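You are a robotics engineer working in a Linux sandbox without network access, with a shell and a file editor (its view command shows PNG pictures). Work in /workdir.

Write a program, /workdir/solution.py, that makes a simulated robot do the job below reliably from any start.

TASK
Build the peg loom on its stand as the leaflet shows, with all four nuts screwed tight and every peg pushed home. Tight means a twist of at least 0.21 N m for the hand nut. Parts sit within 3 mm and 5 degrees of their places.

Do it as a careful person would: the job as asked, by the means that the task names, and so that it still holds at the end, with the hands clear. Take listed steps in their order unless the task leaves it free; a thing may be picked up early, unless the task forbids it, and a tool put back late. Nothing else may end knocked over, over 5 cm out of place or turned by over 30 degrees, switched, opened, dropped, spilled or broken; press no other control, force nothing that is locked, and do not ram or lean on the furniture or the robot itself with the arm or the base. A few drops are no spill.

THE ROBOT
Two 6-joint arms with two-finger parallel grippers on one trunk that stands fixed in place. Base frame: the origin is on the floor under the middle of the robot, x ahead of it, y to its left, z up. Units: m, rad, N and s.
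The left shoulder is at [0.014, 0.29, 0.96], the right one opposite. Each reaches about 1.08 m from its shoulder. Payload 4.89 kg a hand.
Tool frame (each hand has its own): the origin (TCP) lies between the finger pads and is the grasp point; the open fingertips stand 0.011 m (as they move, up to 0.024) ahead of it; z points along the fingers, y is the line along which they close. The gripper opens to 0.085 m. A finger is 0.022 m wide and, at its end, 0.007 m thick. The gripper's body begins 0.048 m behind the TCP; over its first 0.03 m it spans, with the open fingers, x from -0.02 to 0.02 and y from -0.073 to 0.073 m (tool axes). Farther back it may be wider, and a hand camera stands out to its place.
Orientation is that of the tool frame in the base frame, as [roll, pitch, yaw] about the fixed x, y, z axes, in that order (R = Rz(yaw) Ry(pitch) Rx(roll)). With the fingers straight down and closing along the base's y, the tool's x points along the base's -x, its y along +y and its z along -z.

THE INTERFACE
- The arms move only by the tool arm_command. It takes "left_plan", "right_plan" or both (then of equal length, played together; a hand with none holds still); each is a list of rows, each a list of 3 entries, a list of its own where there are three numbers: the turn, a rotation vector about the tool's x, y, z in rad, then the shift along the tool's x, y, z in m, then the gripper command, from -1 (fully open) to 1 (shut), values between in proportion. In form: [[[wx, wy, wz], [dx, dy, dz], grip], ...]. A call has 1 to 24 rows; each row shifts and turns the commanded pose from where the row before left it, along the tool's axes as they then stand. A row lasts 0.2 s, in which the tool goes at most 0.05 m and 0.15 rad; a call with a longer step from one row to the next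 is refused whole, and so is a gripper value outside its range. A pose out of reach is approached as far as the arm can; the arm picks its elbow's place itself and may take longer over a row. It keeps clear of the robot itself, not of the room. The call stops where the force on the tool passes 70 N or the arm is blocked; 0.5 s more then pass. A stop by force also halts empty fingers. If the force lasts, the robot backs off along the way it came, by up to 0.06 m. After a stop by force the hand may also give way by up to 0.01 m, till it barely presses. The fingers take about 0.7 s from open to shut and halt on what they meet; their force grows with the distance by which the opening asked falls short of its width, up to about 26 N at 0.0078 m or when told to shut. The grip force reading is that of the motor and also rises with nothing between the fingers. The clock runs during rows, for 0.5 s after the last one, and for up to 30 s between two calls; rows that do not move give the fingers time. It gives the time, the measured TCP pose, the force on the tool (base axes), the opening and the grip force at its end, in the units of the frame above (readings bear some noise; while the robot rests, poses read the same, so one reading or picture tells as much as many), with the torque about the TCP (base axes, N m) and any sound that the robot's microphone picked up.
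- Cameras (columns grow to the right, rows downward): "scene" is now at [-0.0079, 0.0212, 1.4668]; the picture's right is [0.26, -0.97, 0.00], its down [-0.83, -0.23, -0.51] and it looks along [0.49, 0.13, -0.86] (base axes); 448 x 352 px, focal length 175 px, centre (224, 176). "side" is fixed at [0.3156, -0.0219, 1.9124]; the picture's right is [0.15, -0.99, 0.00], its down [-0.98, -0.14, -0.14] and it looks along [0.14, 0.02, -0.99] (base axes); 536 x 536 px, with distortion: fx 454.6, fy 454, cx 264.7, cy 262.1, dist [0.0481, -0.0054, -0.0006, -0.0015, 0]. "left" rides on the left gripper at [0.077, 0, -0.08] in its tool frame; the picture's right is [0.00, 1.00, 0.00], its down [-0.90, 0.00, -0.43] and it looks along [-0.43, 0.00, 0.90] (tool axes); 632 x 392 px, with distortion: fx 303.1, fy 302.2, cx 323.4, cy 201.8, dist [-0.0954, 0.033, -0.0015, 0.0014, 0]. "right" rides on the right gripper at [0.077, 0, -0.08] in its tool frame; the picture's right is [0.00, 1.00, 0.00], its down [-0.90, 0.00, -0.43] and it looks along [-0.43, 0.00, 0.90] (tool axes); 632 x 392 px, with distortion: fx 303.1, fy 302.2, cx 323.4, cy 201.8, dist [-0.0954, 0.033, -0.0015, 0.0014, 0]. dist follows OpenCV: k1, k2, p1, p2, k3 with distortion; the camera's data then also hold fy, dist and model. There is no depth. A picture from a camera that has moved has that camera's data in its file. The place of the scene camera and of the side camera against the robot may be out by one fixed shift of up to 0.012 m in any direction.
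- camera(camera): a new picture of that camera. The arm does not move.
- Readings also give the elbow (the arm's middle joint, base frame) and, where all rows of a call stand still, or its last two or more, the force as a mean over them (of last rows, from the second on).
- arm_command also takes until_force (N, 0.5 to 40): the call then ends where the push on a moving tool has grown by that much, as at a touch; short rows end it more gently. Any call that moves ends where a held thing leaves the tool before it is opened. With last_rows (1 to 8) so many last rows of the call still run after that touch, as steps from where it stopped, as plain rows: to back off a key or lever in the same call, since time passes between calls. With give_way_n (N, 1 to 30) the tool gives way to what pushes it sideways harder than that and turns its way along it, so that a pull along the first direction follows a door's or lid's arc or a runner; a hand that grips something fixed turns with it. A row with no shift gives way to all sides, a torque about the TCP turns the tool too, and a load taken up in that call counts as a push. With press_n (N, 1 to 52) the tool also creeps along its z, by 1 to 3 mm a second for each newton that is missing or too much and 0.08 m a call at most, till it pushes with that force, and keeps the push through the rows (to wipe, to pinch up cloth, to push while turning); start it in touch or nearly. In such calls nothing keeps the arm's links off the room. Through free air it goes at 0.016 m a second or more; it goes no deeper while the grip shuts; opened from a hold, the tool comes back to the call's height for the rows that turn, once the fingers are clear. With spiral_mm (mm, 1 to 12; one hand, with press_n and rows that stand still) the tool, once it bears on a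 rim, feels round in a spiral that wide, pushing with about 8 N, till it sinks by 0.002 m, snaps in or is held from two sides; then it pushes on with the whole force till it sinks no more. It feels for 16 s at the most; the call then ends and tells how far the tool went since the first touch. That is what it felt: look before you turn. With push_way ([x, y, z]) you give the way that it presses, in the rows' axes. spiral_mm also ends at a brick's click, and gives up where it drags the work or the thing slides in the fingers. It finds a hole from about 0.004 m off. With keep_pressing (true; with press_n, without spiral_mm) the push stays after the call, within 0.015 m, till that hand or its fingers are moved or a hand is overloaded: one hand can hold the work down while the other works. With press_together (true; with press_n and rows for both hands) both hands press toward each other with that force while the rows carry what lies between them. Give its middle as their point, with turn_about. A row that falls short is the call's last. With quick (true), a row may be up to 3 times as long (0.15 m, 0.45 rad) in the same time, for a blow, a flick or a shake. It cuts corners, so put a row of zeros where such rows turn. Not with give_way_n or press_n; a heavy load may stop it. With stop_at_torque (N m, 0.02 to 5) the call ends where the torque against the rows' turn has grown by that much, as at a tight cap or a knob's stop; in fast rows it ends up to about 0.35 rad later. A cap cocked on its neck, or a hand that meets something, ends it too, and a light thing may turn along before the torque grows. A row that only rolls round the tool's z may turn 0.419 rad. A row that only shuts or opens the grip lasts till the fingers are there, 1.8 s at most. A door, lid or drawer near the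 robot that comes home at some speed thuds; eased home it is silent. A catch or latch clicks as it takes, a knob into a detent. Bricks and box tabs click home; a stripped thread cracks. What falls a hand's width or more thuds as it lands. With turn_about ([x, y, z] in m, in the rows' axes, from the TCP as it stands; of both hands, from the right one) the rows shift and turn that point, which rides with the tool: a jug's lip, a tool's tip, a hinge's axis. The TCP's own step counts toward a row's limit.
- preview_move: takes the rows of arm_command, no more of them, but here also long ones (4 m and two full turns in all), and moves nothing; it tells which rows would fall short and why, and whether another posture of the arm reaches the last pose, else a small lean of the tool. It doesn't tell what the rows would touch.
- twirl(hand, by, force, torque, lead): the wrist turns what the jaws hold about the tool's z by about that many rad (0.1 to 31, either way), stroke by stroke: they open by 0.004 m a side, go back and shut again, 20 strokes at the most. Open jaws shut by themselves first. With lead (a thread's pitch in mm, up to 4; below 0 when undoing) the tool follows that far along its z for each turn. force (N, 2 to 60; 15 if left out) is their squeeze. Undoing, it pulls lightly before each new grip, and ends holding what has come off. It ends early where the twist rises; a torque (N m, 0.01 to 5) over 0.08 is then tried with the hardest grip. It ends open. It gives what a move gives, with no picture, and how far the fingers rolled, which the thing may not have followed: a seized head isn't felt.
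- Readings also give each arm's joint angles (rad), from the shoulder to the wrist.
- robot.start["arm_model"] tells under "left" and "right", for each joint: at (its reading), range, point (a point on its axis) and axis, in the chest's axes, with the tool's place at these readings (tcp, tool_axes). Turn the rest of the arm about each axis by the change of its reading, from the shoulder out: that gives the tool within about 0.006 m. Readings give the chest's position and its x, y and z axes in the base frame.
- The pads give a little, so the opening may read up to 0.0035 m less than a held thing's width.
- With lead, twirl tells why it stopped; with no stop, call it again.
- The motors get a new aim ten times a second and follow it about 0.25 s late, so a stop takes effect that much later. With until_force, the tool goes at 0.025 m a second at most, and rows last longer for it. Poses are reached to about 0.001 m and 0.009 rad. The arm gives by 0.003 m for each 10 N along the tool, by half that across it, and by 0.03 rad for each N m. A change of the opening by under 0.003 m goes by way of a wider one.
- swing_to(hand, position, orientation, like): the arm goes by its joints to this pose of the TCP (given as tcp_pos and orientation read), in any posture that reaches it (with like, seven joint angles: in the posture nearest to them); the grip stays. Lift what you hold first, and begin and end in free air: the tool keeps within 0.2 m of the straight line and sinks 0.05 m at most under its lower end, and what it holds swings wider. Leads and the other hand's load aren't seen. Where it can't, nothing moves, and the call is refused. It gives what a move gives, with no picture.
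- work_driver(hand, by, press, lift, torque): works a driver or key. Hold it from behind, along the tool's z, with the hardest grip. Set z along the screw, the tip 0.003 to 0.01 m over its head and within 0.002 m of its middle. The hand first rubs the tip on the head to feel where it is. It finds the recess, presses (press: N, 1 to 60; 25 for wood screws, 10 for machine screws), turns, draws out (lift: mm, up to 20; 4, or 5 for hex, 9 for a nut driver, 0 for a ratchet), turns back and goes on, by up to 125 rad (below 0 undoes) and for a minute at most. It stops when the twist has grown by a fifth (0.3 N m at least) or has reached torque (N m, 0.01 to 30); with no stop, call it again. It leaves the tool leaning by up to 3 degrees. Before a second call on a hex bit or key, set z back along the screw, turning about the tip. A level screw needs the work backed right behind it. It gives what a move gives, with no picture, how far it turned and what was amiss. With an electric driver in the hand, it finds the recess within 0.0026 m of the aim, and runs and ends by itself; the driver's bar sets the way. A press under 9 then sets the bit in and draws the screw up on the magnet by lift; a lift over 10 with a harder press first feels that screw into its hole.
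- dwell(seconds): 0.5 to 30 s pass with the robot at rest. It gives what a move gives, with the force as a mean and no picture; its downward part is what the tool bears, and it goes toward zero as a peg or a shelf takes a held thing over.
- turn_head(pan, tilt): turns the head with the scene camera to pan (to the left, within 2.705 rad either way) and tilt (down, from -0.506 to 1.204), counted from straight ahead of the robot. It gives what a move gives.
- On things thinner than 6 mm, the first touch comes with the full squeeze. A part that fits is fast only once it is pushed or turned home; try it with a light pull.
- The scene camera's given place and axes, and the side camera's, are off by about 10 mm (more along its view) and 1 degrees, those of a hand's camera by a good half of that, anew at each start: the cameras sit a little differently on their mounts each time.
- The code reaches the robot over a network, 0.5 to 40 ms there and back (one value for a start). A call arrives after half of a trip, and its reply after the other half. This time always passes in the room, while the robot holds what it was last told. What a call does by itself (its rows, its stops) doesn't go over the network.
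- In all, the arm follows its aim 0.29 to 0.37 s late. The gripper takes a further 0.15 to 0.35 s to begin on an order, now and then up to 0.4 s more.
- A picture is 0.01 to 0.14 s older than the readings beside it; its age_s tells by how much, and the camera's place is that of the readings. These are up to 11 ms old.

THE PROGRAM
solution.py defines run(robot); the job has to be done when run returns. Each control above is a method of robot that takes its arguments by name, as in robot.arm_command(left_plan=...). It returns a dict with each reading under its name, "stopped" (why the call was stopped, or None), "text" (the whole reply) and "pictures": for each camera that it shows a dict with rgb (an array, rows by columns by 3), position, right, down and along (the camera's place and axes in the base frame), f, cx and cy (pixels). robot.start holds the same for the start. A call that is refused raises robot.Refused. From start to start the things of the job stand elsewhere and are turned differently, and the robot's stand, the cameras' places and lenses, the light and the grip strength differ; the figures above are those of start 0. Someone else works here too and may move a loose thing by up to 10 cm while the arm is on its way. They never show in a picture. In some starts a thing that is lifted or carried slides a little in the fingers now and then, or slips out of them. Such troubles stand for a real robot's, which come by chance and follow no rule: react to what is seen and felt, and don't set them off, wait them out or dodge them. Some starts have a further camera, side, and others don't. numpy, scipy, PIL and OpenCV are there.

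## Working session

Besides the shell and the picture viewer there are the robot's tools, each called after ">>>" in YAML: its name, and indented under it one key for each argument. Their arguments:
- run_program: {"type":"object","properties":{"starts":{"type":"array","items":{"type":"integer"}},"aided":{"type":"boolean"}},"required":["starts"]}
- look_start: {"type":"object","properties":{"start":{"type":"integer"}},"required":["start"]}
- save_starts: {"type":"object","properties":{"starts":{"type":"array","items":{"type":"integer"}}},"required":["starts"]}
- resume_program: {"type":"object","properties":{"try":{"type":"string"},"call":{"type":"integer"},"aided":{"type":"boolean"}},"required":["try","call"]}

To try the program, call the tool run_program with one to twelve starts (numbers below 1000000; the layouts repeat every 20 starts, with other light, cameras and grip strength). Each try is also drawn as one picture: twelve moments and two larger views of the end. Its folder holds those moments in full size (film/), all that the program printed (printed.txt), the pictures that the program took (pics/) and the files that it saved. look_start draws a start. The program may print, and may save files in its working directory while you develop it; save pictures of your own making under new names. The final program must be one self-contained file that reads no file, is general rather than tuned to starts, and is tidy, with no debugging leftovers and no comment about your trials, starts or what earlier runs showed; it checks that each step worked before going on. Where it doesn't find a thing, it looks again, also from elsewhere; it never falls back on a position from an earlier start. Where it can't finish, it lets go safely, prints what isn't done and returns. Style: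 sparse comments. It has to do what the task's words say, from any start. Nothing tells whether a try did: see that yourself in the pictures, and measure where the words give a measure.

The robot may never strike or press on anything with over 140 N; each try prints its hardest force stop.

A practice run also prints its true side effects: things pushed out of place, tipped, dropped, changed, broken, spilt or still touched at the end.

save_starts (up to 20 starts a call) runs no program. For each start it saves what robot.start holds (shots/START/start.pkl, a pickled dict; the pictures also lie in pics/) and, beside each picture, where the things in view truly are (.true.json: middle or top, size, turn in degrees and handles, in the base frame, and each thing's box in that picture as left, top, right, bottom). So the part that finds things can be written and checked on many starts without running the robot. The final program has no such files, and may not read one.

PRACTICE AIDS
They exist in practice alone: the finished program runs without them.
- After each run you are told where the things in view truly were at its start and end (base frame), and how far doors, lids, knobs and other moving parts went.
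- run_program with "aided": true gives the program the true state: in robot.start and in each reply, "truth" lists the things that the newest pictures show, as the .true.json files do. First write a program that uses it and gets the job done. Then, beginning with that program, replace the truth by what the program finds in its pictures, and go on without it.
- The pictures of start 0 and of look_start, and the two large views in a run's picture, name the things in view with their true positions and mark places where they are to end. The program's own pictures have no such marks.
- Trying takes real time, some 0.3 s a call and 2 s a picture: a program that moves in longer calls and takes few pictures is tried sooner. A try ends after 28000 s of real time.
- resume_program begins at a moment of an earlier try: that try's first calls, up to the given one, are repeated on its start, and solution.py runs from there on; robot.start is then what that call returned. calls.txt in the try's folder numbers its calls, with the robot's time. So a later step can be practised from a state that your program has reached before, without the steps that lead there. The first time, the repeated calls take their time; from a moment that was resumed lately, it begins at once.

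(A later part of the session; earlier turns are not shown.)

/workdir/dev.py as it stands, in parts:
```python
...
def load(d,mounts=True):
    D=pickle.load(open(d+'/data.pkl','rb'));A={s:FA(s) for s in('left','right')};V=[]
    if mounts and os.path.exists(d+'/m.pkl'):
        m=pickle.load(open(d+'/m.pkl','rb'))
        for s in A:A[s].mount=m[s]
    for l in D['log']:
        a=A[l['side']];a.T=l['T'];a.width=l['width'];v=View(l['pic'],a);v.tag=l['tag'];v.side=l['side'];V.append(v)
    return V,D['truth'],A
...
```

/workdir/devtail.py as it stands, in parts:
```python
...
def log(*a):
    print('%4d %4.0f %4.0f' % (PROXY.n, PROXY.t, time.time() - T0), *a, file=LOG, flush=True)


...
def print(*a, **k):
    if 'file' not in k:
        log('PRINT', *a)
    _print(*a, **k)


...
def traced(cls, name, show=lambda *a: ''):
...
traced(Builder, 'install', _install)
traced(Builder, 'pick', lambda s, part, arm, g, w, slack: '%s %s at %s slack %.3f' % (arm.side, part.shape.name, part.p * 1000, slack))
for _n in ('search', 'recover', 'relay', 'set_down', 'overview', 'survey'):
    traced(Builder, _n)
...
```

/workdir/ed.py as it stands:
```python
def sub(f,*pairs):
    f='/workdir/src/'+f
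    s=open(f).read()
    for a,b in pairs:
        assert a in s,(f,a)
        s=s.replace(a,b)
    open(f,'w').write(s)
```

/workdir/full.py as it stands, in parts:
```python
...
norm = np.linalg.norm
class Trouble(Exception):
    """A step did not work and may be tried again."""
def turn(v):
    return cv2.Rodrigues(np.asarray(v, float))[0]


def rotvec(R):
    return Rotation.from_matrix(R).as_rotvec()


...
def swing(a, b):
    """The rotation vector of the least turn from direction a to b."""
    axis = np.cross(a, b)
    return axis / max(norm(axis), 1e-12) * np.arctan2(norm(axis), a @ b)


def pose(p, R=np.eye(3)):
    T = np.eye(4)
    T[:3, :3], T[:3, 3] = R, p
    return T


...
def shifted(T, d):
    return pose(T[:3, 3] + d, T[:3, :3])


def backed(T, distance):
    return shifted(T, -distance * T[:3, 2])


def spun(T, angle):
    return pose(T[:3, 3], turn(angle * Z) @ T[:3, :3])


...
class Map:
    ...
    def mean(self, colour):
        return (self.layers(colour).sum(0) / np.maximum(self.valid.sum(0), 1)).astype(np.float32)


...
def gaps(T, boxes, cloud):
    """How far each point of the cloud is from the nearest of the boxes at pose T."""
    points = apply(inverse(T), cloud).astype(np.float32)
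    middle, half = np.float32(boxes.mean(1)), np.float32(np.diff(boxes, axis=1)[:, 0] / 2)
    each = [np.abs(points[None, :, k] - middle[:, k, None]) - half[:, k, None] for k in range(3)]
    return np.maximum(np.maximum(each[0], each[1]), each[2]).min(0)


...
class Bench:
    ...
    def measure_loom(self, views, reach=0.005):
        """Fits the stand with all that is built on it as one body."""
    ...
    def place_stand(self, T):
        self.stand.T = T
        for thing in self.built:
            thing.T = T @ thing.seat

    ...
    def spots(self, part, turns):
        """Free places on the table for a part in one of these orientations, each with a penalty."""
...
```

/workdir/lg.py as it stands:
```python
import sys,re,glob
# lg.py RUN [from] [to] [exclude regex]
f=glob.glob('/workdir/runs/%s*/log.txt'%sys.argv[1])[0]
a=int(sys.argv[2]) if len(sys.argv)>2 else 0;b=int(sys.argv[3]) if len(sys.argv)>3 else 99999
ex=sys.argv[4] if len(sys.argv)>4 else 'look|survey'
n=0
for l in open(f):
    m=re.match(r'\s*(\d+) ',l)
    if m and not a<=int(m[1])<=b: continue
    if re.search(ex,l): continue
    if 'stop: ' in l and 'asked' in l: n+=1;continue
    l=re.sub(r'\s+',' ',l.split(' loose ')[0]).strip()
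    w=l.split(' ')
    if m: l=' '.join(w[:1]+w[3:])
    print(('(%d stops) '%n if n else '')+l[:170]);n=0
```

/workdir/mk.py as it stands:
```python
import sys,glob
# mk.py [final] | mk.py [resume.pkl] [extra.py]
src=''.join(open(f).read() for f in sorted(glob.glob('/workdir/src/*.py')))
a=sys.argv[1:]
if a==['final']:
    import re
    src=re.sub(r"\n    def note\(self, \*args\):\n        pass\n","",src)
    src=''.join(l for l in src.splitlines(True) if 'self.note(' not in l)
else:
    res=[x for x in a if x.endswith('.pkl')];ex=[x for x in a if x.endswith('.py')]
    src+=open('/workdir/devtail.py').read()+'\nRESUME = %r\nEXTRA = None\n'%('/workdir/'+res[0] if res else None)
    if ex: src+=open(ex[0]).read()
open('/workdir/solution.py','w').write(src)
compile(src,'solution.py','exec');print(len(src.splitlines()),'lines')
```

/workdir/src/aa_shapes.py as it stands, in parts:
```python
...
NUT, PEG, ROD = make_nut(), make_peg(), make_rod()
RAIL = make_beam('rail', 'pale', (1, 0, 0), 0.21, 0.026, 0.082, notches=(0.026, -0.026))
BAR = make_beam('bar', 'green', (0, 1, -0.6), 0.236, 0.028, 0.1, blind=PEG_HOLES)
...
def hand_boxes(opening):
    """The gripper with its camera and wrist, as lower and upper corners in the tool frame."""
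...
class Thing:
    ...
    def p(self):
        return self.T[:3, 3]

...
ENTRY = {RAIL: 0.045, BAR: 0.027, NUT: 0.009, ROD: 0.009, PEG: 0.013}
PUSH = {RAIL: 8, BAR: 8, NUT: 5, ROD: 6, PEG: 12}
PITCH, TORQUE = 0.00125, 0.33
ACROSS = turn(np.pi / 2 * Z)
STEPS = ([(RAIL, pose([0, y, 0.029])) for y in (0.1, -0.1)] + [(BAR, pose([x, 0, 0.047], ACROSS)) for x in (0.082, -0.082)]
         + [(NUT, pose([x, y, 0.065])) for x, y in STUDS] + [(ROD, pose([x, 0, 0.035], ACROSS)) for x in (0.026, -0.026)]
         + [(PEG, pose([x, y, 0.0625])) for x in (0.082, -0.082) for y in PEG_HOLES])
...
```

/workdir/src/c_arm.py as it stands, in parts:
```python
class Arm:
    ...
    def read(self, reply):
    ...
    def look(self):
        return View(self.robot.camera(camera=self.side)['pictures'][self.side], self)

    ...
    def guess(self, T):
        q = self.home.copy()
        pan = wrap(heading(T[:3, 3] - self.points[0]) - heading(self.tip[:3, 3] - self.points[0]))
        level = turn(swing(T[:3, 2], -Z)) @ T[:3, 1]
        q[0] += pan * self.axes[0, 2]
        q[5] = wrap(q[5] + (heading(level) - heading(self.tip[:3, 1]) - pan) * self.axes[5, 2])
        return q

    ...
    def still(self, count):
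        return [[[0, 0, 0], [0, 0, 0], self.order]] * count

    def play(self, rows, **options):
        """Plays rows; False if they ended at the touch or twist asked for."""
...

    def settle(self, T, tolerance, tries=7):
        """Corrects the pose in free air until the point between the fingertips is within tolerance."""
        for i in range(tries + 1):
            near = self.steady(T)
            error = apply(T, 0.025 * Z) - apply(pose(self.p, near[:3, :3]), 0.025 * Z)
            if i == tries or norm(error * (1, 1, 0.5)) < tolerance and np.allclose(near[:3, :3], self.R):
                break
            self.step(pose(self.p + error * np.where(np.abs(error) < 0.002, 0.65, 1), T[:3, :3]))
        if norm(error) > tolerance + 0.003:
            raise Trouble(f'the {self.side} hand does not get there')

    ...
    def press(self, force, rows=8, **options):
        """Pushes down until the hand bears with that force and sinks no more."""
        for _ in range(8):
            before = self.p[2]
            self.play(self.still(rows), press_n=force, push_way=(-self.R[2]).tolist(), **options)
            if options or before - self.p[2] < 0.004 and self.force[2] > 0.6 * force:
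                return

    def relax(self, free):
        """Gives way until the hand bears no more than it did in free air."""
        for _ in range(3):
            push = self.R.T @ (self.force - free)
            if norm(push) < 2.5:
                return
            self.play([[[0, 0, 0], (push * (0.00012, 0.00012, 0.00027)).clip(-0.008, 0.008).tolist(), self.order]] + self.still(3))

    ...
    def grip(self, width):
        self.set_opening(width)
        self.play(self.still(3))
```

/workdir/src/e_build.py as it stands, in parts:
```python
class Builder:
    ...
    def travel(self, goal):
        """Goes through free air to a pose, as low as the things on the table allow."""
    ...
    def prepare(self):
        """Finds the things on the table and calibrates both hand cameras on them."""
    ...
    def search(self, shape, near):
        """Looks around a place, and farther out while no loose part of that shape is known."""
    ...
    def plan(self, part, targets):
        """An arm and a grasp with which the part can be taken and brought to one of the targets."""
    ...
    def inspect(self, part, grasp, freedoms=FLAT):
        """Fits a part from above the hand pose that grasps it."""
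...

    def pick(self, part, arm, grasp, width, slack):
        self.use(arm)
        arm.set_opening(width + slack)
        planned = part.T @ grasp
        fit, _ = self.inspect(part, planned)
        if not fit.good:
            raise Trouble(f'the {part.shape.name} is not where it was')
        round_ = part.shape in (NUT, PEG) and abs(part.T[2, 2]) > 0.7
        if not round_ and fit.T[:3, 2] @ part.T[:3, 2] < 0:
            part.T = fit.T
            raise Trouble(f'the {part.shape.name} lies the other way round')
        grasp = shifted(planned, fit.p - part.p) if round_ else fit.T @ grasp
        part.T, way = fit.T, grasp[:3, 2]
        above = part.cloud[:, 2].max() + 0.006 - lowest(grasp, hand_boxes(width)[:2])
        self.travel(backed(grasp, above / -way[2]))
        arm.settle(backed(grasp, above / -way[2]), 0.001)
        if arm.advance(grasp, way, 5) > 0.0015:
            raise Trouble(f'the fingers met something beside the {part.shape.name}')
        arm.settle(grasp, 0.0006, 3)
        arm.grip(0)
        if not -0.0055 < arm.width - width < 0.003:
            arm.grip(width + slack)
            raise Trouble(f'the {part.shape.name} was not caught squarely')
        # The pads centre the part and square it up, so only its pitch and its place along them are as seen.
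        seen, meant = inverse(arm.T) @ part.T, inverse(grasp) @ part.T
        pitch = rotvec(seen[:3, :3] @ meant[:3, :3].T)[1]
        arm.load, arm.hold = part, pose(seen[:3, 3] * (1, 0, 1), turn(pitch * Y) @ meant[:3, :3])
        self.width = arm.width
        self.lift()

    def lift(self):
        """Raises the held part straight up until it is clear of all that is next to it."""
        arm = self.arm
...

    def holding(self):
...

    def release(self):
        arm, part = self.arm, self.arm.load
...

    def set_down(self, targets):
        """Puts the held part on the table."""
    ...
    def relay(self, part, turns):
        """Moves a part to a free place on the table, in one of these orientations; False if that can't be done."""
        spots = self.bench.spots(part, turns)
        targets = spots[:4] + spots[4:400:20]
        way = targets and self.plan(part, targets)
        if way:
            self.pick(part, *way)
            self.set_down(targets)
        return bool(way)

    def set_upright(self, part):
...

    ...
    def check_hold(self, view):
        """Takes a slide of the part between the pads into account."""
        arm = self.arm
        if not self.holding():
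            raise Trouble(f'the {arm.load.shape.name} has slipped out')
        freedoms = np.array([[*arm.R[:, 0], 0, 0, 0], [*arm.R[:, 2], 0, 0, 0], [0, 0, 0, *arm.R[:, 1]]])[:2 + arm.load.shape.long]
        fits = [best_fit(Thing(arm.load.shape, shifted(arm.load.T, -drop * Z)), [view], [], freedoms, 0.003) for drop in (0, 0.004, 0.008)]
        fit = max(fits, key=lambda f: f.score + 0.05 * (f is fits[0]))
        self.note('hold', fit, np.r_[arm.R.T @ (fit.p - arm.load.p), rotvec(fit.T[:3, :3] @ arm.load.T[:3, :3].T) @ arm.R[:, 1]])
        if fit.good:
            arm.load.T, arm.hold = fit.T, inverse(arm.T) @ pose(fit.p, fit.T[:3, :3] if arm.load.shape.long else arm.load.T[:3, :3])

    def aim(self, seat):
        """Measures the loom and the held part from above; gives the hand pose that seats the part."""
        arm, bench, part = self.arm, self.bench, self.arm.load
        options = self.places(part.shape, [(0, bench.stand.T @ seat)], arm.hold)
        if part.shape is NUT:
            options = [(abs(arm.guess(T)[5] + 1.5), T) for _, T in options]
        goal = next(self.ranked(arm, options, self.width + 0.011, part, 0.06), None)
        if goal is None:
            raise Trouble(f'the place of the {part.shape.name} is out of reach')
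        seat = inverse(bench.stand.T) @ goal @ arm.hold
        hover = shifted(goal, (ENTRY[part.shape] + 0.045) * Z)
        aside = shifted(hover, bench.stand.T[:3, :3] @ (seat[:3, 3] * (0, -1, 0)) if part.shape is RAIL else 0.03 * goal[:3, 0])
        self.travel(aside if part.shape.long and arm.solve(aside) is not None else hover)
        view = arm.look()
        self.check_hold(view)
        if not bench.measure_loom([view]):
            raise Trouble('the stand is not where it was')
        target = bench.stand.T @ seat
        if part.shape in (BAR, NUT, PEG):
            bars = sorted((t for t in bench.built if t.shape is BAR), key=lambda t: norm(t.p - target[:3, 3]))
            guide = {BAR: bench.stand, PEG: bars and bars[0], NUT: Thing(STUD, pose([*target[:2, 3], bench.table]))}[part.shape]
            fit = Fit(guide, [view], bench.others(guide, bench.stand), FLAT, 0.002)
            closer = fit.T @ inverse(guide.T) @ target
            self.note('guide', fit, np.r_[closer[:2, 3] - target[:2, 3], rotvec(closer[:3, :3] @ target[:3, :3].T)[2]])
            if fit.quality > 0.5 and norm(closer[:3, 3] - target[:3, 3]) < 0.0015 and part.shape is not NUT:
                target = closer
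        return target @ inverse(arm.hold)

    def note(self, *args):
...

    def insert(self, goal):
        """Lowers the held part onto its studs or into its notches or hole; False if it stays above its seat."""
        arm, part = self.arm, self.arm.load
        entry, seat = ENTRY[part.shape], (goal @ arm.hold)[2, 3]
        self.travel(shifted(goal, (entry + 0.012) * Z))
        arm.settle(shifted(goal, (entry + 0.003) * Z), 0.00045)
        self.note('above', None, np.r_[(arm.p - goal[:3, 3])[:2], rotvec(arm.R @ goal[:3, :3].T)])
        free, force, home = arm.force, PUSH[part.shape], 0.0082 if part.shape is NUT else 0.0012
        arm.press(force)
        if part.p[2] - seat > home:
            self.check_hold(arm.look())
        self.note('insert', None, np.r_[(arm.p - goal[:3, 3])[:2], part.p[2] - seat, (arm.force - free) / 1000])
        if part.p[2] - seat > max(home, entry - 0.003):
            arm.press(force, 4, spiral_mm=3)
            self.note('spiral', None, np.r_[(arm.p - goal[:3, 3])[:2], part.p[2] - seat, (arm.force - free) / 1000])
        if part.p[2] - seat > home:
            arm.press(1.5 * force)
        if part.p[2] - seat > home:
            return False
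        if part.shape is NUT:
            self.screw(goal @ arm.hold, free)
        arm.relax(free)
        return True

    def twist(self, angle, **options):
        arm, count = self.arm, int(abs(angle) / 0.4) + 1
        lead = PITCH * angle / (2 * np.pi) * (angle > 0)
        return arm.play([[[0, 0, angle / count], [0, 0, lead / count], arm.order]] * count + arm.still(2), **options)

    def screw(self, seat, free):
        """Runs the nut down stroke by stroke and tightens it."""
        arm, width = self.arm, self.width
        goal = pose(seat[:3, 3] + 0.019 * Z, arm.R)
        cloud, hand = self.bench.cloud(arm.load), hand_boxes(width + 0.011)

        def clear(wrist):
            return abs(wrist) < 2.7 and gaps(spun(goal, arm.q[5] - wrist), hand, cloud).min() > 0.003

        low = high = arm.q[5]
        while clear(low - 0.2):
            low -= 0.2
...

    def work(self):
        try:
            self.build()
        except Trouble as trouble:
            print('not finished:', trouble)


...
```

```bash
cd /workdir && python - <<'EOF'
from ed import sub
sub('c_arm.py',("def settle(self, T, tolerance, tries=7):","def settle(self, T, tolerance, tries=10):"),
("if i == tries or norm(error * (1, 1, 0.5)) < tolerance and np.allclose(near[:3, :3], self.R):","if i == tries or norm(error * (1, 1, 0.3)) < tolerance + 0.00005 * i and np.allclose(near[:3, :3], self.R):"),
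("self.p + error * np.where(np.abs(error) < 0.002, 0.65, 1)","self.p + error"))
sub('aa_shapes.py',("NUT: 5, ROD: 6, PEG: 12}","NUT: 4, ROD: 6, PEG: 8}"))
s=open('src/e_build.py').read()
a=s.index("    def insert(");b=s.index("    def work(")
s=s[:a]+'''    def insert(self, goal):
        """Lowers the held part onto its studs or into its notches or hole; False if it stays above its seat."""
        arm, part = self.arm, self.arm.load
        entry, seat = ENTRY[part.shape], (goal @ arm.hold)[2, 3]
        self.travel(shifted(goal, (entry + 0.012) * Z))
        arm.settle(shifted(goal, (entry + 0.003) * Z), 0.00045)
        self.note('above', None, np.r_[(arm.p - goal[:3, 3])[:2], rotvec(arm.R @ goal[:3, :3].T)])
        free, force, start = arm.force, PUSH[part.shape], arm.q[5]
        home = 0.0079 if part.shape is NUT else 0.0012
        arm.press(force)
        self.note('insert', None, np.r_[(arm.p - goal[:3, 3])[:2], part.p[2] - seat, (arm.force - free) / 1000])
        if part.shape is NUT:
            self.twist(self.wrist_range(goal)[1] - start, press_n=force)
            self.note('first turn', None, np.r_[(arm.p - goal[:3, 3])[:2], part.p[2] - seat, (arm.q[5] - start) / 1000, (arm.force - free) / 1000])
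        if part.p[2] - seat > home:
            self.check_hold(arm.look())
        if part.p[2] - seat > home and part.shape is NUT:
            self.twist(start - arm.q[5])
            return False
        if part.p[2] - seat > entry - 0.003 and part.shape is not NUT:
            arm.press(force, 4, spiral_mm=3)
            self.note('spiral', None, np.r_[(arm.p - goal[:3, 3])[:2], part.p[2] - seat, (arm.force - free) / 1000])
        if part.p[2] - seat > home or part.shape is PEG:
            arm.press(1.6 * force, 5)
            self.note('harder', None, np.r_[(arm.p - goal[:3, 3])[:2], part.p[2] - seat, (arm.force - free) / 1000])
        done = part.p[2] - seat < home
        arm.relax(free)
        return done

    def twist(self, angle, **options):
        arm, count = self.arm, int(abs(angle) / 0.4) + 1
        lead = PITCH * angle / (2 * np.pi) * ('stop_at_torque' in options)
        return arm.play([[[0, 0, angle / count], [0, 0, lead / count], arm.order]] * count + arm.still(2), **options)

    def wrist_range(self, T):
        """The wrist angles between which the hand can turn about the vertical at T."""
        arm = self.arm
        cloud, hand = self.bench.cloud(arm.load), hand_boxes(self.width + 0.011)
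        ends = [arm.q[5], arm.q[5]]
        for i, step in enumerate((-0.2, 0.2)):
            while abs(ends[i] + step) < 2.8 and gaps(spun(pose(T[:3, 3], arm.R), arm.q[5] - ends[i] - step), hand, cloud).min() > 0.003:
                ends[i] += step
        return ends

    def tighten(self, nut):
        """Runs a nut down its stud stroke by stroke until it takes the torque."""
        way = self.plan(nut, [(0, nut.T)])
        if way is None:
            raise Trouble('the nut is out of reach')
        self.take(nut, *way)
        arm, free = self.arm, self.free
        goal, (low, high), tight = pose([*nut.p[:2], arm.p[2]]), self.wrist_range(arm.T), 0
        height = nut.seat[2, 3]
        for _ in range(70):
            if arm.q[5] > high - 0.05:
                arm.relax(free)
                arm.grip(self.width + 0.011)
                self.twist(low - arm.q[5])
                arm.settle(pose(goal[:3, 3] + (nut.seat[2, 3] - height) * Z, turn(swing(arm.R[:, 2], -Z)) @ arm.R), 0.0007, 3)
                arm.grip(0)
            start = arm.q[5]
            if tight or arm.torque[2] > 0.12:
                self.twist(np.clip(1.2 * (TORQUE - arm.torque[2]), 0.02, 0.15))
            else:
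                self.twist(high - start, stop_at_torque=0.12)
            nut.seat = shifted(nut.seat, -min(PITCH * (arm.q[5] - start) / (2 * np.pi), nut.seat[2, 3] - NUT_SEAT) * Z)
            self.note('stroke %d' % bool(arm.stopped), None, np.r_[arm.p - goal[:3, 3], nut.seat[2, 3] - NUT_SEAT, np.r_[arm.q[5] - start, arm.torque[2], arm.force - free] / 1000])
            tight = tight + 1 if arm.torque[2] > TORQUE - 0.04 else 0
            if tight == 3 or not self.holding() or norm((arm.p - goal[:3, 3])[:2]) > 0.005:
                break
        self.twist(-0.02)
        arm.relax(free)
        self.release()
        self.bench.place_stand(self.bench.stand.T)
        if tight < 3:
            raise Trouble('the nut does not get tight')
        self.confirm(nut, nut.seat)
        return True

    def confirm(self, part, seat):
        """Looks whether the part just let go of sits in its place."""
        bench = self.bench
        part.T = pose([*part.p[:2], bench.table + seat[2, 3]], turn(swing(part.T[:3, 2] * np.sign(part.T[2, 2]), Z)) @ part.T[:3, :3])
        fit, view = self.inspect(part, shifted(self.arm.T, -0.045 * Z))
        bench.measure_loom([view])
        part.T = fit.T
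        self.note('seated', fit, fit.p - (bench.stand.T @ seat)[:3, 3])
        if not fit.good or norm(fit.p - (bench.stand.T @ seat)[:3, 3]) > 0.0025:
            raise Trouble(f'the {part.shape.name} is not in its place')

    def install(self, shape, seat):
        bench = self.bench
        target = [(0, bench.stand.T @ seat)]
        parts = sorted((t for t in bench.loose if t.shape is shape), key=lambda t: (not t.upright, norm(t.p - target[0][1][:3, 3])))
        if not parts:
            raise Trouble(f'no loose {shape.name} is in sight')
        for part in parts:
            way = part.upright and self.plan(part, target)
            if way:
                break
        else:
            self.place = parts[0].p
            if parts[0].upright:
                self.relay(parts[0], [turn(a * Z) for a in np.arange(4) * np.pi / 4])
            else:
                self.set_upright(parts[0])
            return False
        self.place = part.p
        self.take(part, *way)
        for _ in range(2):
            self.lift()
            if self.insert(self.aim(seat)):
                break
        else:
            raise Trouble(f'the {shape.name} does not go in')
        seat = shifted(seat, 0.0066 * Z) if shape is NUT else seat
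        self.release()
        self.confirm(part, seat)
        bench.loose.remove(part)
        part.seat = seat
        bench.built.append(part)
        return True

    def recover(self, shape):
        arm = self.arm
        if self.holding() and arm.load.seat is None:
            self.lift()
            self.set_down(self.bench.spots(arm.load, [turn(a * Z) @ (np.eye(3) if arm.load.upright else arm.load.T[:3, :3]) for a in np.arange(4) * np.pi / 4])[:200:8])
            self.place = arm.p
        elif self.holding():
            self.release()
        else:
            if arm.load in self.bench.loose:
                self.place = arm.p
                self.bench.loose.remove(arm.load)
            arm.load = None
            arm.step(backed(arm.T, 0.05))
        self.search(shape, self.place)

    def persist(self, shape, action, *arguments):
        for _ in range(8):
            try:
                if action(*arguments):
                    return
            except Trouble as trouble:
                print('trying again:', trouble)
                self.recover(shape)
        raise Trouble(f'gave up on a {shape.name}')

    def build(self):
        self.prepare()
        for shape, seat in STEPS[len(self.bench.built):]:
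            self.place = self.bench.stand.p
            self.persist(shape, self.install, shape, seat)
            if shape is NUT:
                self.persist(shape, self.tighten, self.bench.built[-1])
        self.travel(self.arm.park)

'''+s[b:]
open('src/e_build.py','w').write(s)
sub('e_build.py',("def pick(self, part","def take(self, part"),
("""        self.width = arm.width
        self.lift()
""","""        self.width = arm.width
"""),
("""        arm.settle(grasp, 0.0006, 3)
""","""        arm.settle(grasp, 0.0007, 3)
        self.free = arm.force
"""),
("""            self.pick(part, *way)
            self.set_down(targets)""","""            self.take(part, *way)
            self.lift()
            self.set_down(targets)"""),
("""        freedoms = np.array([[*arm.R[:, 0], 0, 0, 0], [*arm.R[:, 2], 0, 0, 0], [0, 0, 0, *arm.R[:, 1]]])[:2 + arm.load.shape.long]
""","""        freedoms = np.array([[*Z, 0, 0, 0], [*arm.R[:, 0], 0, 0, 0], [0, 0, 0, *arm.R[:, 1]]])[:3 if arm.load.shape in (RAIL, BAR) else 1]
"""),
("options = [(abs(arm.guess(T)[5] + 1.5), T) for _, T in options]","options = [(abs(arm.guess(T)[5] + 2.4), T) for _, T in options]"),
)
sub('aa_shapes.py',("PITCH, TORQUE = 0.00125, 0.33","NUT_SEAT, PITCH, TORQUE = 0.065, 0.00125, 0.33"),("pose([x, y, 0.065])","pose([x, y, NUT_SEAT])"))
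s=open('devtail.py').read().replace("traced(Builder, 'pick'","traced(Builder, 'take'").replace("'set_down', 'overview'","'set_down', 'tighten', 'overview'")
open('devtail.py','w').write(s)
EOF
ls runs/027_start0/state*; python mk.py runs/027_start0/state_0163.pkl; grep -n "^16[234] " runs/027_start0/calls.txt
```

```text
runs/027_start0/state_0048.pkl
runs/027_start0/state_0079.pkl
runs/027_start0/state_0105.pkl
runs/027_start0/state_0136.pkl
runs/027_start0/state_0163.pkl
1478 lines
162:162 312.5 s arm_command
163:163 312.5 s camera
164:164 316.5 s arm_command
```

```bash
cd /workdir && python - <<'EOF'
from ed import sub
sub('e_build.py',("self.inspect(part, shifted(self.arm.T, -0.045 * Z))","self.inspect(part, backed(self.arm.T, -0.045))"))
EOF
python mk.py runs/027_start0/state_0163.pkl
```

```text
1478 lines
```

>>> resume_program:
  try: "027_start0"
  call: 163

```text
start 0: the program ran to its end; ended at 1046 s after 462 calls; force stops 0; side effects: none; picture: runs/029_start0/film.png
truly, at the start (base frame, m): loom stand middle [0.492, 0.11, 0.773], turned -90.0 degrees; notched rail middle [0.504, 0.284, 0.749], turned 168.0 degrees; peg bar middle [0.444, 0.354, 0.749], turned -2.0 degrees; lease rod middle [0.301, 0.163, 0.758], turned -89.0 degrees; warp peg middle [0.302, -0.248, 0.76], turned -75.0 degrees; warp peg middle [0.655, -0.158, 0.76], turned -60.0 degrees; warp peg middle [0.378, -0.239, 0.76], turned -24.0 degrees; warp peg middle [0.275, -0.198, 0.76], turned -45.0 degrees; warp peg middle [0.421, -0.181, 0.76], turned 166.0 degrees; notched rail middle [0.507, 0.426, 0.749], turned 2.0 degrees; peg bar middle [0.452, 0.495, 0.749], turned 10.0 degrees; lease rod middle [0.345, 0.164, 0.758], turned -89.0 degrees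; warp peg middle [0.641, -0.195, 0.76], turned 171.0 degrees; warp peg middle [0.606, -0.256, 0.76], turned -65.0 degrees; warp peg middle [0.436, -0.255, 0.76], turned -75.0 degrees; warp peg middle [0.373, -0.16, 0.76], turned 7.0 degrees
truly, at the end (base frame, m): loom stand middle [0.393, 0.176, 0.773], turned -178.0 degrees; notched rail middle [0.494, 0.179, 0.769], turned 92.0 degrees; peg bar middle [0.397, 0.094, 0.787], turned -178.0 degrees; lease rod middle [0.275, 0.33, 0.758], turned -160.0 degrees; warp peg middle [0.302, -0.248, 0.76], turned -75.0 degrees; warp peg middle [0.655, -0.158, 0.76], turned -60.0 degrees; warp peg middle [0.378, -0.239, 0.76], turned -24.0 degrees; warp peg middle [0.275, -0.198, 0.76], turned -45.0 degrees; warp peg middle [0.421, -0.181, 0.76], turned 166.0 degrees; notched rail middle [0.507, 0.426, 0.749], turned 2.0 degrees; peg bar middle [0.391, 0.257, 0.781], turned -178.0 degrees; lease rod middle [0.291, 0.29, 0.758], turned -160.0 degrees; warp peg middle [0.641, -0.195, 0.76], turned 171.0 degrees; warp peg middle [0.606, -0.256, 0.76], turned -65.0 degrees; warp peg middle [0.436, -0.255, 0.76], turned -75.0 degrees; warp peg middle [0.373, -0.16, 0.76], turned 7.0 degrees
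trying again: stopped in row 9 (left hand): the held thing left the tool; the commanded pose is now the measured one
trying again: the nut does not get tight
trying again: the nut does not get tight
trying again: stopped in row 2 (left hand): the held thing left the tool; the commanded pose is now the measured one
trying again: stopped in row 3 (left hand): the held thing left the tool; the commanded pose is now the measured one
trying again: the nut does not get tight
trying again: the nut does not get tight
trying again: the nut does not get tight
trying again: the nut does not get tight
not finished: gave up on a nut
```

```bash
cd /workdir && python lg.py 029 0 290 | head -70
```

```text
163 install nut [ 82. 100.] built 4
163 take left nut at [419.62 -82.57 749.09] slack 0.014
173 stop: stopped in row 9 (left hand): the held thing left the tool; the commanded pose is now the measured one {}
173 sound: ['heard: thud']
173 ! install stopped in row 9 (left hand): the held thing left the tool; the commanded pose is now the measured one
173 PRINT trying again: stopped in row 9 (left hand): the held thing left the tool; the commanded pose is now the measured one
173 recover
174 search
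181 update
181 loom w0.32 q0.58 m0.25 n1504 [-0.37 -0.23 -6.67]
181 install nut [ 82. 100.] built 4
181 take left nut at [427.36 -69.14 749.09] slack 0.014
192 hold q0.50 m0.71 n73 [-0. 0. -0.05 0. ]
192 loom w0.49 q0.63 m0.45 n612 [1.07 0.23 5.11]
192 guide q0.57 m0.50 n18 [ -0.61 -0.46 -13.51]
198 above [-0.01 -0.25 1.06 -4.9 -2.81]
200 insert [ 0.29 -0.05 7.45 -1.3 0.8 5.2 ]
201 first turn [1.79 0.25 6.65 5. 2.5 0.4 5.1 ]
209 loom w0.30 q0.53 m0.41 n646 [ 2.11 0.72 20.4 ]
209 seated q0.84 m0.90 n67 [-0.34 0.46 0. ]
209 tighten
209 take left nut at [574.05 211.29 811.69] slack 0.014
223 stroke 0 [ 1.44 -0. -0.5 5.53 5.4 0.02 3.5 1.2 1.7 ]
228 stroke 0 [ 1.14 0.5 -2.4 4.45 5.4 0.01 0.7 0.6 -0.3 ]
233 stroke 0 [-1.96 -0.7 -3.1 3.38 5.41 -0.01 -4.9 -0.9 4. ]
240 stroke 0 [ 1.64 0.5 -4.2 2.3 5.39 0.03 3.6 0.2 2.5 ]
248 stroke 0 [-1.36 0.2 -5.1 1.23 5.4 -0.01 -2.8 0.3 0.1 ]
254 stroke 0 [-0.96 0.3 -6.3 0.15 5.4 0.02 0.8 3.7 -0.1 ]
(1 stops) 260 stroke 1 [-0.46 -0.4 -6.2 0.06 0.49 -0.11 1.2 0.5 0.2 ]
(1 stops) 261 stroke 1 [-0.56 -0.3 -6.2 0.05 0.02 -0.15 0. 1.1 0.8 ]
(1 stops) 262 stroke 1 [-0.26 -0.2 -6.2 0.04 0.07 -0.23 0.5 1. 0.3 ]
(1 stops) 263 stroke 1 [-0.66 -0.1 -6.2 0.04 0.01 -0.2 -0.5 1.9 0.3 ]
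(1 stops) 264 stroke 1 [-0.86 -0.5 -6.5 0.02 0.07 -0.23 -1.2 0.4 -0.2 ]
(1 stops) 265 stroke 1 [-0.56 -0.3 -6.5 0.02 0. -0.29 0.9 1. -0.2 ]
(1 stops) 266 stroke 1 [-0.76 -0. -6.5 0.02 0.01 -0.31 -0.3 1.9 0.6 ]
(1 stops) 267 stroke 1 [-1.16 0.1 -6.5 0. 0.08 -0.28 -0.1 1.1 0.8 ]
(1 stops) 268 stroke 1 [-1.26 0.3 -6.6 0.01 -0. -0.38 -2.6 1.4 -0.1 ]
(1 stops) 269 stroke 1 [-1.36 0.1 -6.6 0. 0.02 -0.38 -0.3 -0.3 -0.2 ]
(1 stops) 270 stroke 1 [-1.26 0.4 -6.7 0. 0.05 -0.38 -1.5 1.8 -0.6 ]
(1 stops) 271 stroke 1 [-1.66 0.2 -6.8 0. 0.01 -0.43 -1.5 0.3 1.6 ]
(1 stops) 272 stroke 1 [-1.96 0.4 -6.9 0. 0.07 -0.43 -1.3 1.1 0.4 ]
(1 stops) 273 stroke 1 [-2.36 0.9 -7.1 0. 0. -0.52 -2.7 1.9 0.4 ]
(1 stops) 274 stroke 1 [-2.66 0.9 -7.3 0. 0.07 -0.35 -3.8 2.4 0.9 ]
(1 stops) 275 stroke 1 [-1.76 1.5 -6.6 0. 0.07 0.05 -0.4 5. 2.1 ]
281 ! tighten the nut does not get tight
281 PRINT trying again: the nut does not get tight
281 recover
282 search
290 update
290 loom w0.05 q0.07 m0.12 n1312 [ -3.72 -13.82 -37.74]
290 loom w0.34 q0.68 m0.38 n1323 [ -0.18 1.06 -30.63]
290 tighten
290 take left nut at [571.7 185.29 805.09] slack 0.014
```

```bash
cd /workdir && python - <<'EOF'
from ed import sub
sub('e_build.py',("""            start = arm.q[5]
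            if tight or arm.torque[2] > 0.12:
                self.twist(np.clip(1.2 * (TORQUE - arm.torque[2]), 0.02, 0.15))
            else:
""","""            start = arm.q[5]
            if strained or abs(arm.torque[2]) > 0.1 and nut.seat[2, 3] < NUT_SEAT + 0.001:
                self.twist(np.clip(1.1 * (TORQUE - abs(arm.torque[2])), 0.01, 0.15))
                strained += (arm.q[5] - start) * (abs(arm.torque[2]) > 0.15)
            else:
"""),
("""            tight = tight + 1 if arm.torque[2] > TORQUE - 0.04 else 0
            if tight == 3 or not""","""            torques.append(abs(arm.torque[2]))
            if min(torques[-3:]) > TORQUE - 0.05 or strained > 0.7 or not"""),
("""        goal, (low, high), tight = pose([*nut.p[:2], arm.p[2]]), self.wrist_range(arm.T), 0
        height = nut.seat[2, 3]
""","""        goal, (low, high) = pose([*nut.p[:2], arm.p[2]]), self.wrist_range(arm.T)
        height, torques, strained = nut.seat[2, 3], [0], 0
"""),
("        if tight < 3:\n","        if np.mean(torques[-3:]) < 0.25:\n"))
EOF
cat > x2.py <<'EOF'


_insert = Builder.insert


def insert(self, goal):
    ok = _insert(self, goal)
    if ok and self.arm.load.shape is PEG and len(self.bench.built) in (10, 19):
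        for i in range(2):
            self.arm.step(shifted(self.arm.T, 0.002 * Z))
            log('PULL', self.arm.force, 1000 * (self.arm.p - goal[:3, 3]))
        self.arm.press(13)
        self.arm.relax(self.free)
    return ok


Builder.insert = insert
EOF
python mk.py x2.py
```

```text
1496 lines
```

>>> run_program:
  starts: [0,2,5]
  aided: true

```text
start 0: the simulator could not run this start; take another

start 2: the program ran to its end; ended at 1276 s after 731 calls; force stops 0; side effects: none; picture: runs/030_start2/film.png
truly, at the start (base frame, m): loom stand middle [0.479, 0.205, 0.773], turned -178.0 degrees; notched rail middle [0.431, 0.357, 0.749], turned -176.0 degrees; peg bar middle [0.402, 0.408, 0.749], turned 0.0 degrees; lease rod middle [0.244, 0.151, 0.758], turned -107.0 degrees; warp peg middle [0.595, -0.186, 0.76], turned 149.0 degrees; warp peg middle [0.339, -0.136, 0.76], turned -21.0 degrees; warp peg middle [0.293, -0.137, 0.76], turned 166.0 degrees; warp peg middle [0.365, -0.078, 0.76], turned 9.0 degrees; warp peg middle [0.549, -0.026, 0.76], turned -148.0 degrees; notched rail middle [0.337, 0.472, 0.749], turned 0.0 degrees; peg bar middle [0.4, 0.536, 0.749], turned -9.0 degrees; lease rod middle [0.286, 0.138, 0.758], turned -107.0 degrees; warp peg middle [0.319, -0.085, 0.76], turned -137.0 degrees; warp peg middle [0.355, -0.225, 0.76], turned -111.0 degrees; warp peg middle [0.383, -0.143, 0.76], turned 135.0 degrees; warp peg middle [0.241, -0.085, 0.76], turned -58.0 degrees
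truly, at the end (base frame, m): loom stand middle [0.479, 0.209, 0.773], turned 176.0 degrees; notched rail middle [0.38, 0.216, 0.769], turned 86.0 degrees; peg bar middle [0.484, 0.291, 0.787], turned -4.0 degrees; lease rod middle [0.244, 0.151, 0.758], turned -107.0 degrees; warp peg middle [0.595, -0.186, 0.76], turned 149.0 degrees; warp peg middle [0.339, -0.136, 0.76], turned -21.0 degrees; warp peg middle [0.293, -0.137, 0.76], turned 166.0 degrees; warp peg middle [0.365, -0.078, 0.76], turned 9.0 degrees; warp peg middle [0.549, -0.026, 0.76], turned -148.0 degrees; notched rail middle [0.58, 0.202, 0.769], turned -94.0 degrees; peg bar middle [0.474, 0.127, 0.787], turned -4.0 degrees; lease rod middle [0.286, 0.138, 0.758], turned -107.0 degrees; warp peg middle [0.319, -0.085, 0.76], turned -137.0 degrees; warp peg middle [0.355, -0.225, 0.76], turned -111.0 degrees; warp peg middle [0.383, -0.143, 0.76], turned 135.0 degrees; warp peg middle [0.241, -0.085, 0.76], turned -58.0 degrees
trying again: the nut does not get tight
trying again: the nut does not get tight
trying again: the nut does not get tight
trying again: the nut does not get tight
trying again: the nut does not get tight
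trying again: the nut is not in its place
trying again: the nut is not where it was
trying again: the nut is not where it was
trying again: the nut is not where it was
trying again: the nut is not where it was
trying again: the nut is not where it was
trying again: the nut is not where it was
not finished: gave up on a nut

start 5: the simulator could not run this start; take another
```

```bash
cd /workdir; ls runs | tail -4; for s in 0 5; do tail -3 runs/030_start$s/log.txt | cut -c1-200; done; free -m; python lg.py 030_start2 0 330 | grep -v "hold\|loom\|guide" | head -90
```

```text
029_start0
030_start0
030_start2
030_start5
 787 1488 2007    above  [ 0.27  0.09 -0.02  3.59 -1.7 ]
 789 1492 2019    insert  [ 0.67 -0.31  0.2  -2.6  -0.7   7.4 ]
 790 1494 2024    harder  [ 0.77 -0.31  0.1  -3.5   0.3  11.7 ]
 769 1484 2025 install peg [82.  0.] built 12 loose pe pe pe pe pe pe pe pe 
 770 1484 2026 take left peg at [366.1   23.42 758.78] slack 0.014
 772 1487 2051    look left 93
               total        used        free      shared  buff/cache   available
Mem:            3987         352        3559          13         299        3634
Swap:              0           0           0
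3 overview
55 update
55 install rail [ 0. 100.] built 0
56 take left rail at [430.89 356.8 748.79] slack 0.014
72 above [ 0.66 -0.04 -0.16 3.59 1.76]
76 insert [ 0.36 -0.24 -0.3 -2.6 0.7 7.7 ]
82 seated q0.95 m0.95 n198 [0.55 0.27 0. ]
82 install rail [ 0. -100.] built 1
83 take left rail at [336.98 472.52 748.79] slack 0.014
101 above [0.45 0.24 1.69 1.66 2.46]
104 insert [ 0.05 -0.06 0.41 -2.9 1.7 7.6 ]
111 seated q0.97 m0.95 n201 [0.15 0.2 0. ]
111 install bar [82. 0.] built 2
111 take left bar at [402.23 407.88 748.79] slack 0.014
126 above [-0.15 0.2 -1.59 -0.07 0.6 ]
129 insert [ 0.25 0. -0.3 -1.5 0.8 7.3 ]
135 seated q0.86 m0.97 n258 [-1.09 0.01 0. ]
135 install bar [-82. 0.] built 3
135 take left bar at [400.52 535.83 748.79] slack 0.014
150 above [-0. -0.34 -3.55 -1.15 2.23]
153 insert [ 0.6 -0.04 0.1 -1.1 -3.5 8.5 ]
159 seated q0.82 m0.97 n254 [0.2 0.06 0. ]
159 install nut [ 82. 100.] built 4
160 take left nut at [531.11 41.7 748.79] slack 0.014
178 above [0.4 0.16 1.9 2.4 1.75]
180 insert [-0.1 0.16 7.1 -2.8 -0.6 3.8 ]
181 first turn [-0.1 0.26 5.9 4.99 -3. 3.5 4.3 ]
188 seated q0.81 m0.89 n63 [-0.61 -0.38 0. ]
188 tighten
190 take left nut at [376.56 283.67 811.39] slack 0.014
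204 stroke 0 [-0.23 0.43 -1. 5.49 5.6 0.01 1.3 1.7 2.3 ]
210 stroke 0 [ 0.57 0.53 -2.9 4.37 5.6 -0.04 -1. 0.5 -0.3 ]
214 stroke 0 [ 0.07 -0.57 -3.4 3.26 5.6 0.05 -2.8 3.6 3.3 ]
222 stroke 0 [-0.13 -0.37 -4.3 2.15 5.6 -0.06 -3.8 0.6 0.2 ]
228 stroke 0 [ 0.07 0.63 -5.4 1.03 5.6 0.02 -5.5 2.8 4.8 ]
(1 stops) 235 stroke 1 [-0.33 0.03 -4.7 0.04 4.97 -0.21 -0.5 0. 1.4 ]
236 stroke 0 [-0.33 0.13 -4.7 0.02 0.12 0.19 -2.9 0.3 3.3 ]
237 stroke 0 [-0.33 0.13 -4.9 0. 0.15 0.07 -0.7 -0.4 1.9 ]
238 stroke 0 [-0.53 0.13 -5.2 0. 0.15 0.29 -1.1 0.7 4.3 ]
239 stroke 0 [-0.33 0.13 -5.4 0. 0.04 0.18 -3.7 3.4 3.3 ]
240 stroke 0 [-0.43 0.23 -5.8 0. 0.16 0.18 -1.1 1.1 3.9 ]
246 stroke 0 [ 0.37 0.43 -6. 0. 0.1 0.04 -0.9 1.4 0.4 ]
247 stroke 0 [-0.53 0.23 -5.9 0. 0.15 0.16 -1.5 1.2 -0.2 ]
248 stroke 0 [-0.33 0.63 -5.6 0. 0.16 -0.05 -1.4 -0.2 0.6 ]
249 stroke 0 [ 0.27 -0.07 -5.4 0. 0.14 0.05 -1. -0.1 0.5 ]
250 stroke 0 [ 0.27 0.23 -5.4 0. 0.15 0.22 0.8 0. 2.3 ]
255 ! tighten the nut does not get tight
255 PRINT trying again: the nut does not get tight
255 recover
256 search
262 update
262 tighten
264 take left nut at [377.23 284.75 804.79] slack 0.014
278 stroke 0 [ 0.81 0.97 -0.1 0. 0.14 0.07 0.7 -0.7 0.2 ]
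(1 stops) 279 stroke 1 [-0.09 0.87 -0.3 0. 0.43 -0.1 -1.7 -0.6 1. ]
(1 stops) 280 stroke 1 [ 0.11 0.97 -0.3 0. 0.02 -0.15 -1.1 0.4 1.2 ]
281 stroke 0 [-0.49 1.37 -0.2 0. 0.14 0.12 0. 3. 0.8 ]
282 stroke 0 [-0.49 1.47 -0.2 0. 0.16 0.18 0.3 2.1 0.2 ]
283 stroke 0 [-0.49 1.77 -0.2 0. 0.15 0.18 -1.3 0.8 0.9 ]
284 stroke 0 [ 0.11 0.67 -0.5 0. 0.15 0.22 -2.1 1.2 2.4 ]
285 stroke 0 [-0.69 1.77 -0.2 0. 0.12 0.27 1.2 1.1 0.5 ]
286 stroke 0 [-0.29 0.57 -0.4 0. 0.06 0.21 -0.3 0.9 0.5 ]
287 stroke 0 [-0.29 0.67 -0.3 0. 0.14 0.04 -3.3 0.3 2.2 ]
288 stroke 0 [-0.19 0.87 -0.3 0. 0.14 0.34 -1.5 1.2 2.4 ]
292 ! tighten the nut does not get tight
292 PRINT trying again: the nut does not get tight
292 recover
293 search
299 update
299 tighten
301 take left nut at [376.84 285.04 804.79] slack 0.014
(1 stops) 308 stroke 1 [ 0.49 -0.24 0. 0. 0.01 -0.1 1.2 0.6 0.5 ]
(1 stops) 309 stroke 1 [ 1.09 0.06 -0.3 0. 0.01 -0.08 2.9 -0.7 -0.2 ]
(1 stops) 310 stroke 1 [ 1.19 -0.04 -0.4 0. 0.01 -0.09 1. -0.1 1.4 ]
(1 stops) 311 stroke 1 [ 1.29 0.36 -0.4 0. 0.01 0.01 0.4 -0.4 1.5 ]
(1 stops) 312 stroke 1 [ 0.99 0.26 -0.3 0. 0. -0.06 0.8 -0.6 1.2 ]
(1 stops) 313 stroke 1 [ 0.99 0.36 -0.2 0. 0.01 -0.06 0.1 -0.9 0.5 ]
(1 stops) 314 stroke 1 [ 1.19 0.56 -0.2 0. 0.01 -0.04 0.9 -1.2 0.7 ]
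(1 stops) 315 stroke 1 [ 1.29 0.76 0. 0. 0. -0.02 1.2 -1. 0.1 ]
(1 stops) 316 stroke 1 [ 1.29 0.76 0. 0. 0. -0.08 0.7 -0.6 -0.2 ]
(1 stops) 317 stroke 1 [ 1.29 0.76 0.1 0. 0.01 -0.08 1.2 -0.8 0.2 ]
(1 stops) 318 stroke 1 [ 1.19 0.76 0. 0. 0.01 -0.11 0.1 -1.1 -0.1 ]
319 stroke 0 [ 1.99 0.76 -0.2 0. 0.14 0.25 1.4 -1.6 0.2 ]
320 stroke 0 [ 1.89 0.76 -0.2 0. 0.08 0.16 0.5 -0.3 -0.5 ]
321 stroke 0 [ 1.89 0.66 -0.2 0. 0.16 -0.02 0.9 -0.8 -0.4 ]
322 stroke 0 [ 1.79 0.86 -0.2 0. 0.14 0.43 0.7 -0.8 -0.5 ]
323 stroke 0 [ 1.79 0.86 -0.2 0. 0.01 0.19 -0.1 -0.5 2.2 ]
324 stroke 0 [ 1.59 0.36 -0.3 0. 0.15 0.14 0.7 2.3 0.4 ]
325 stroke 0 [ 1.49 0.46 -0.3 0. 0.16 -0.01 -0.9 -0.3 0.9 ]
326 stroke 0 [1.19 0.26 0. 0. 0.14 0.29 2.9 1.4 0.3 ]
```

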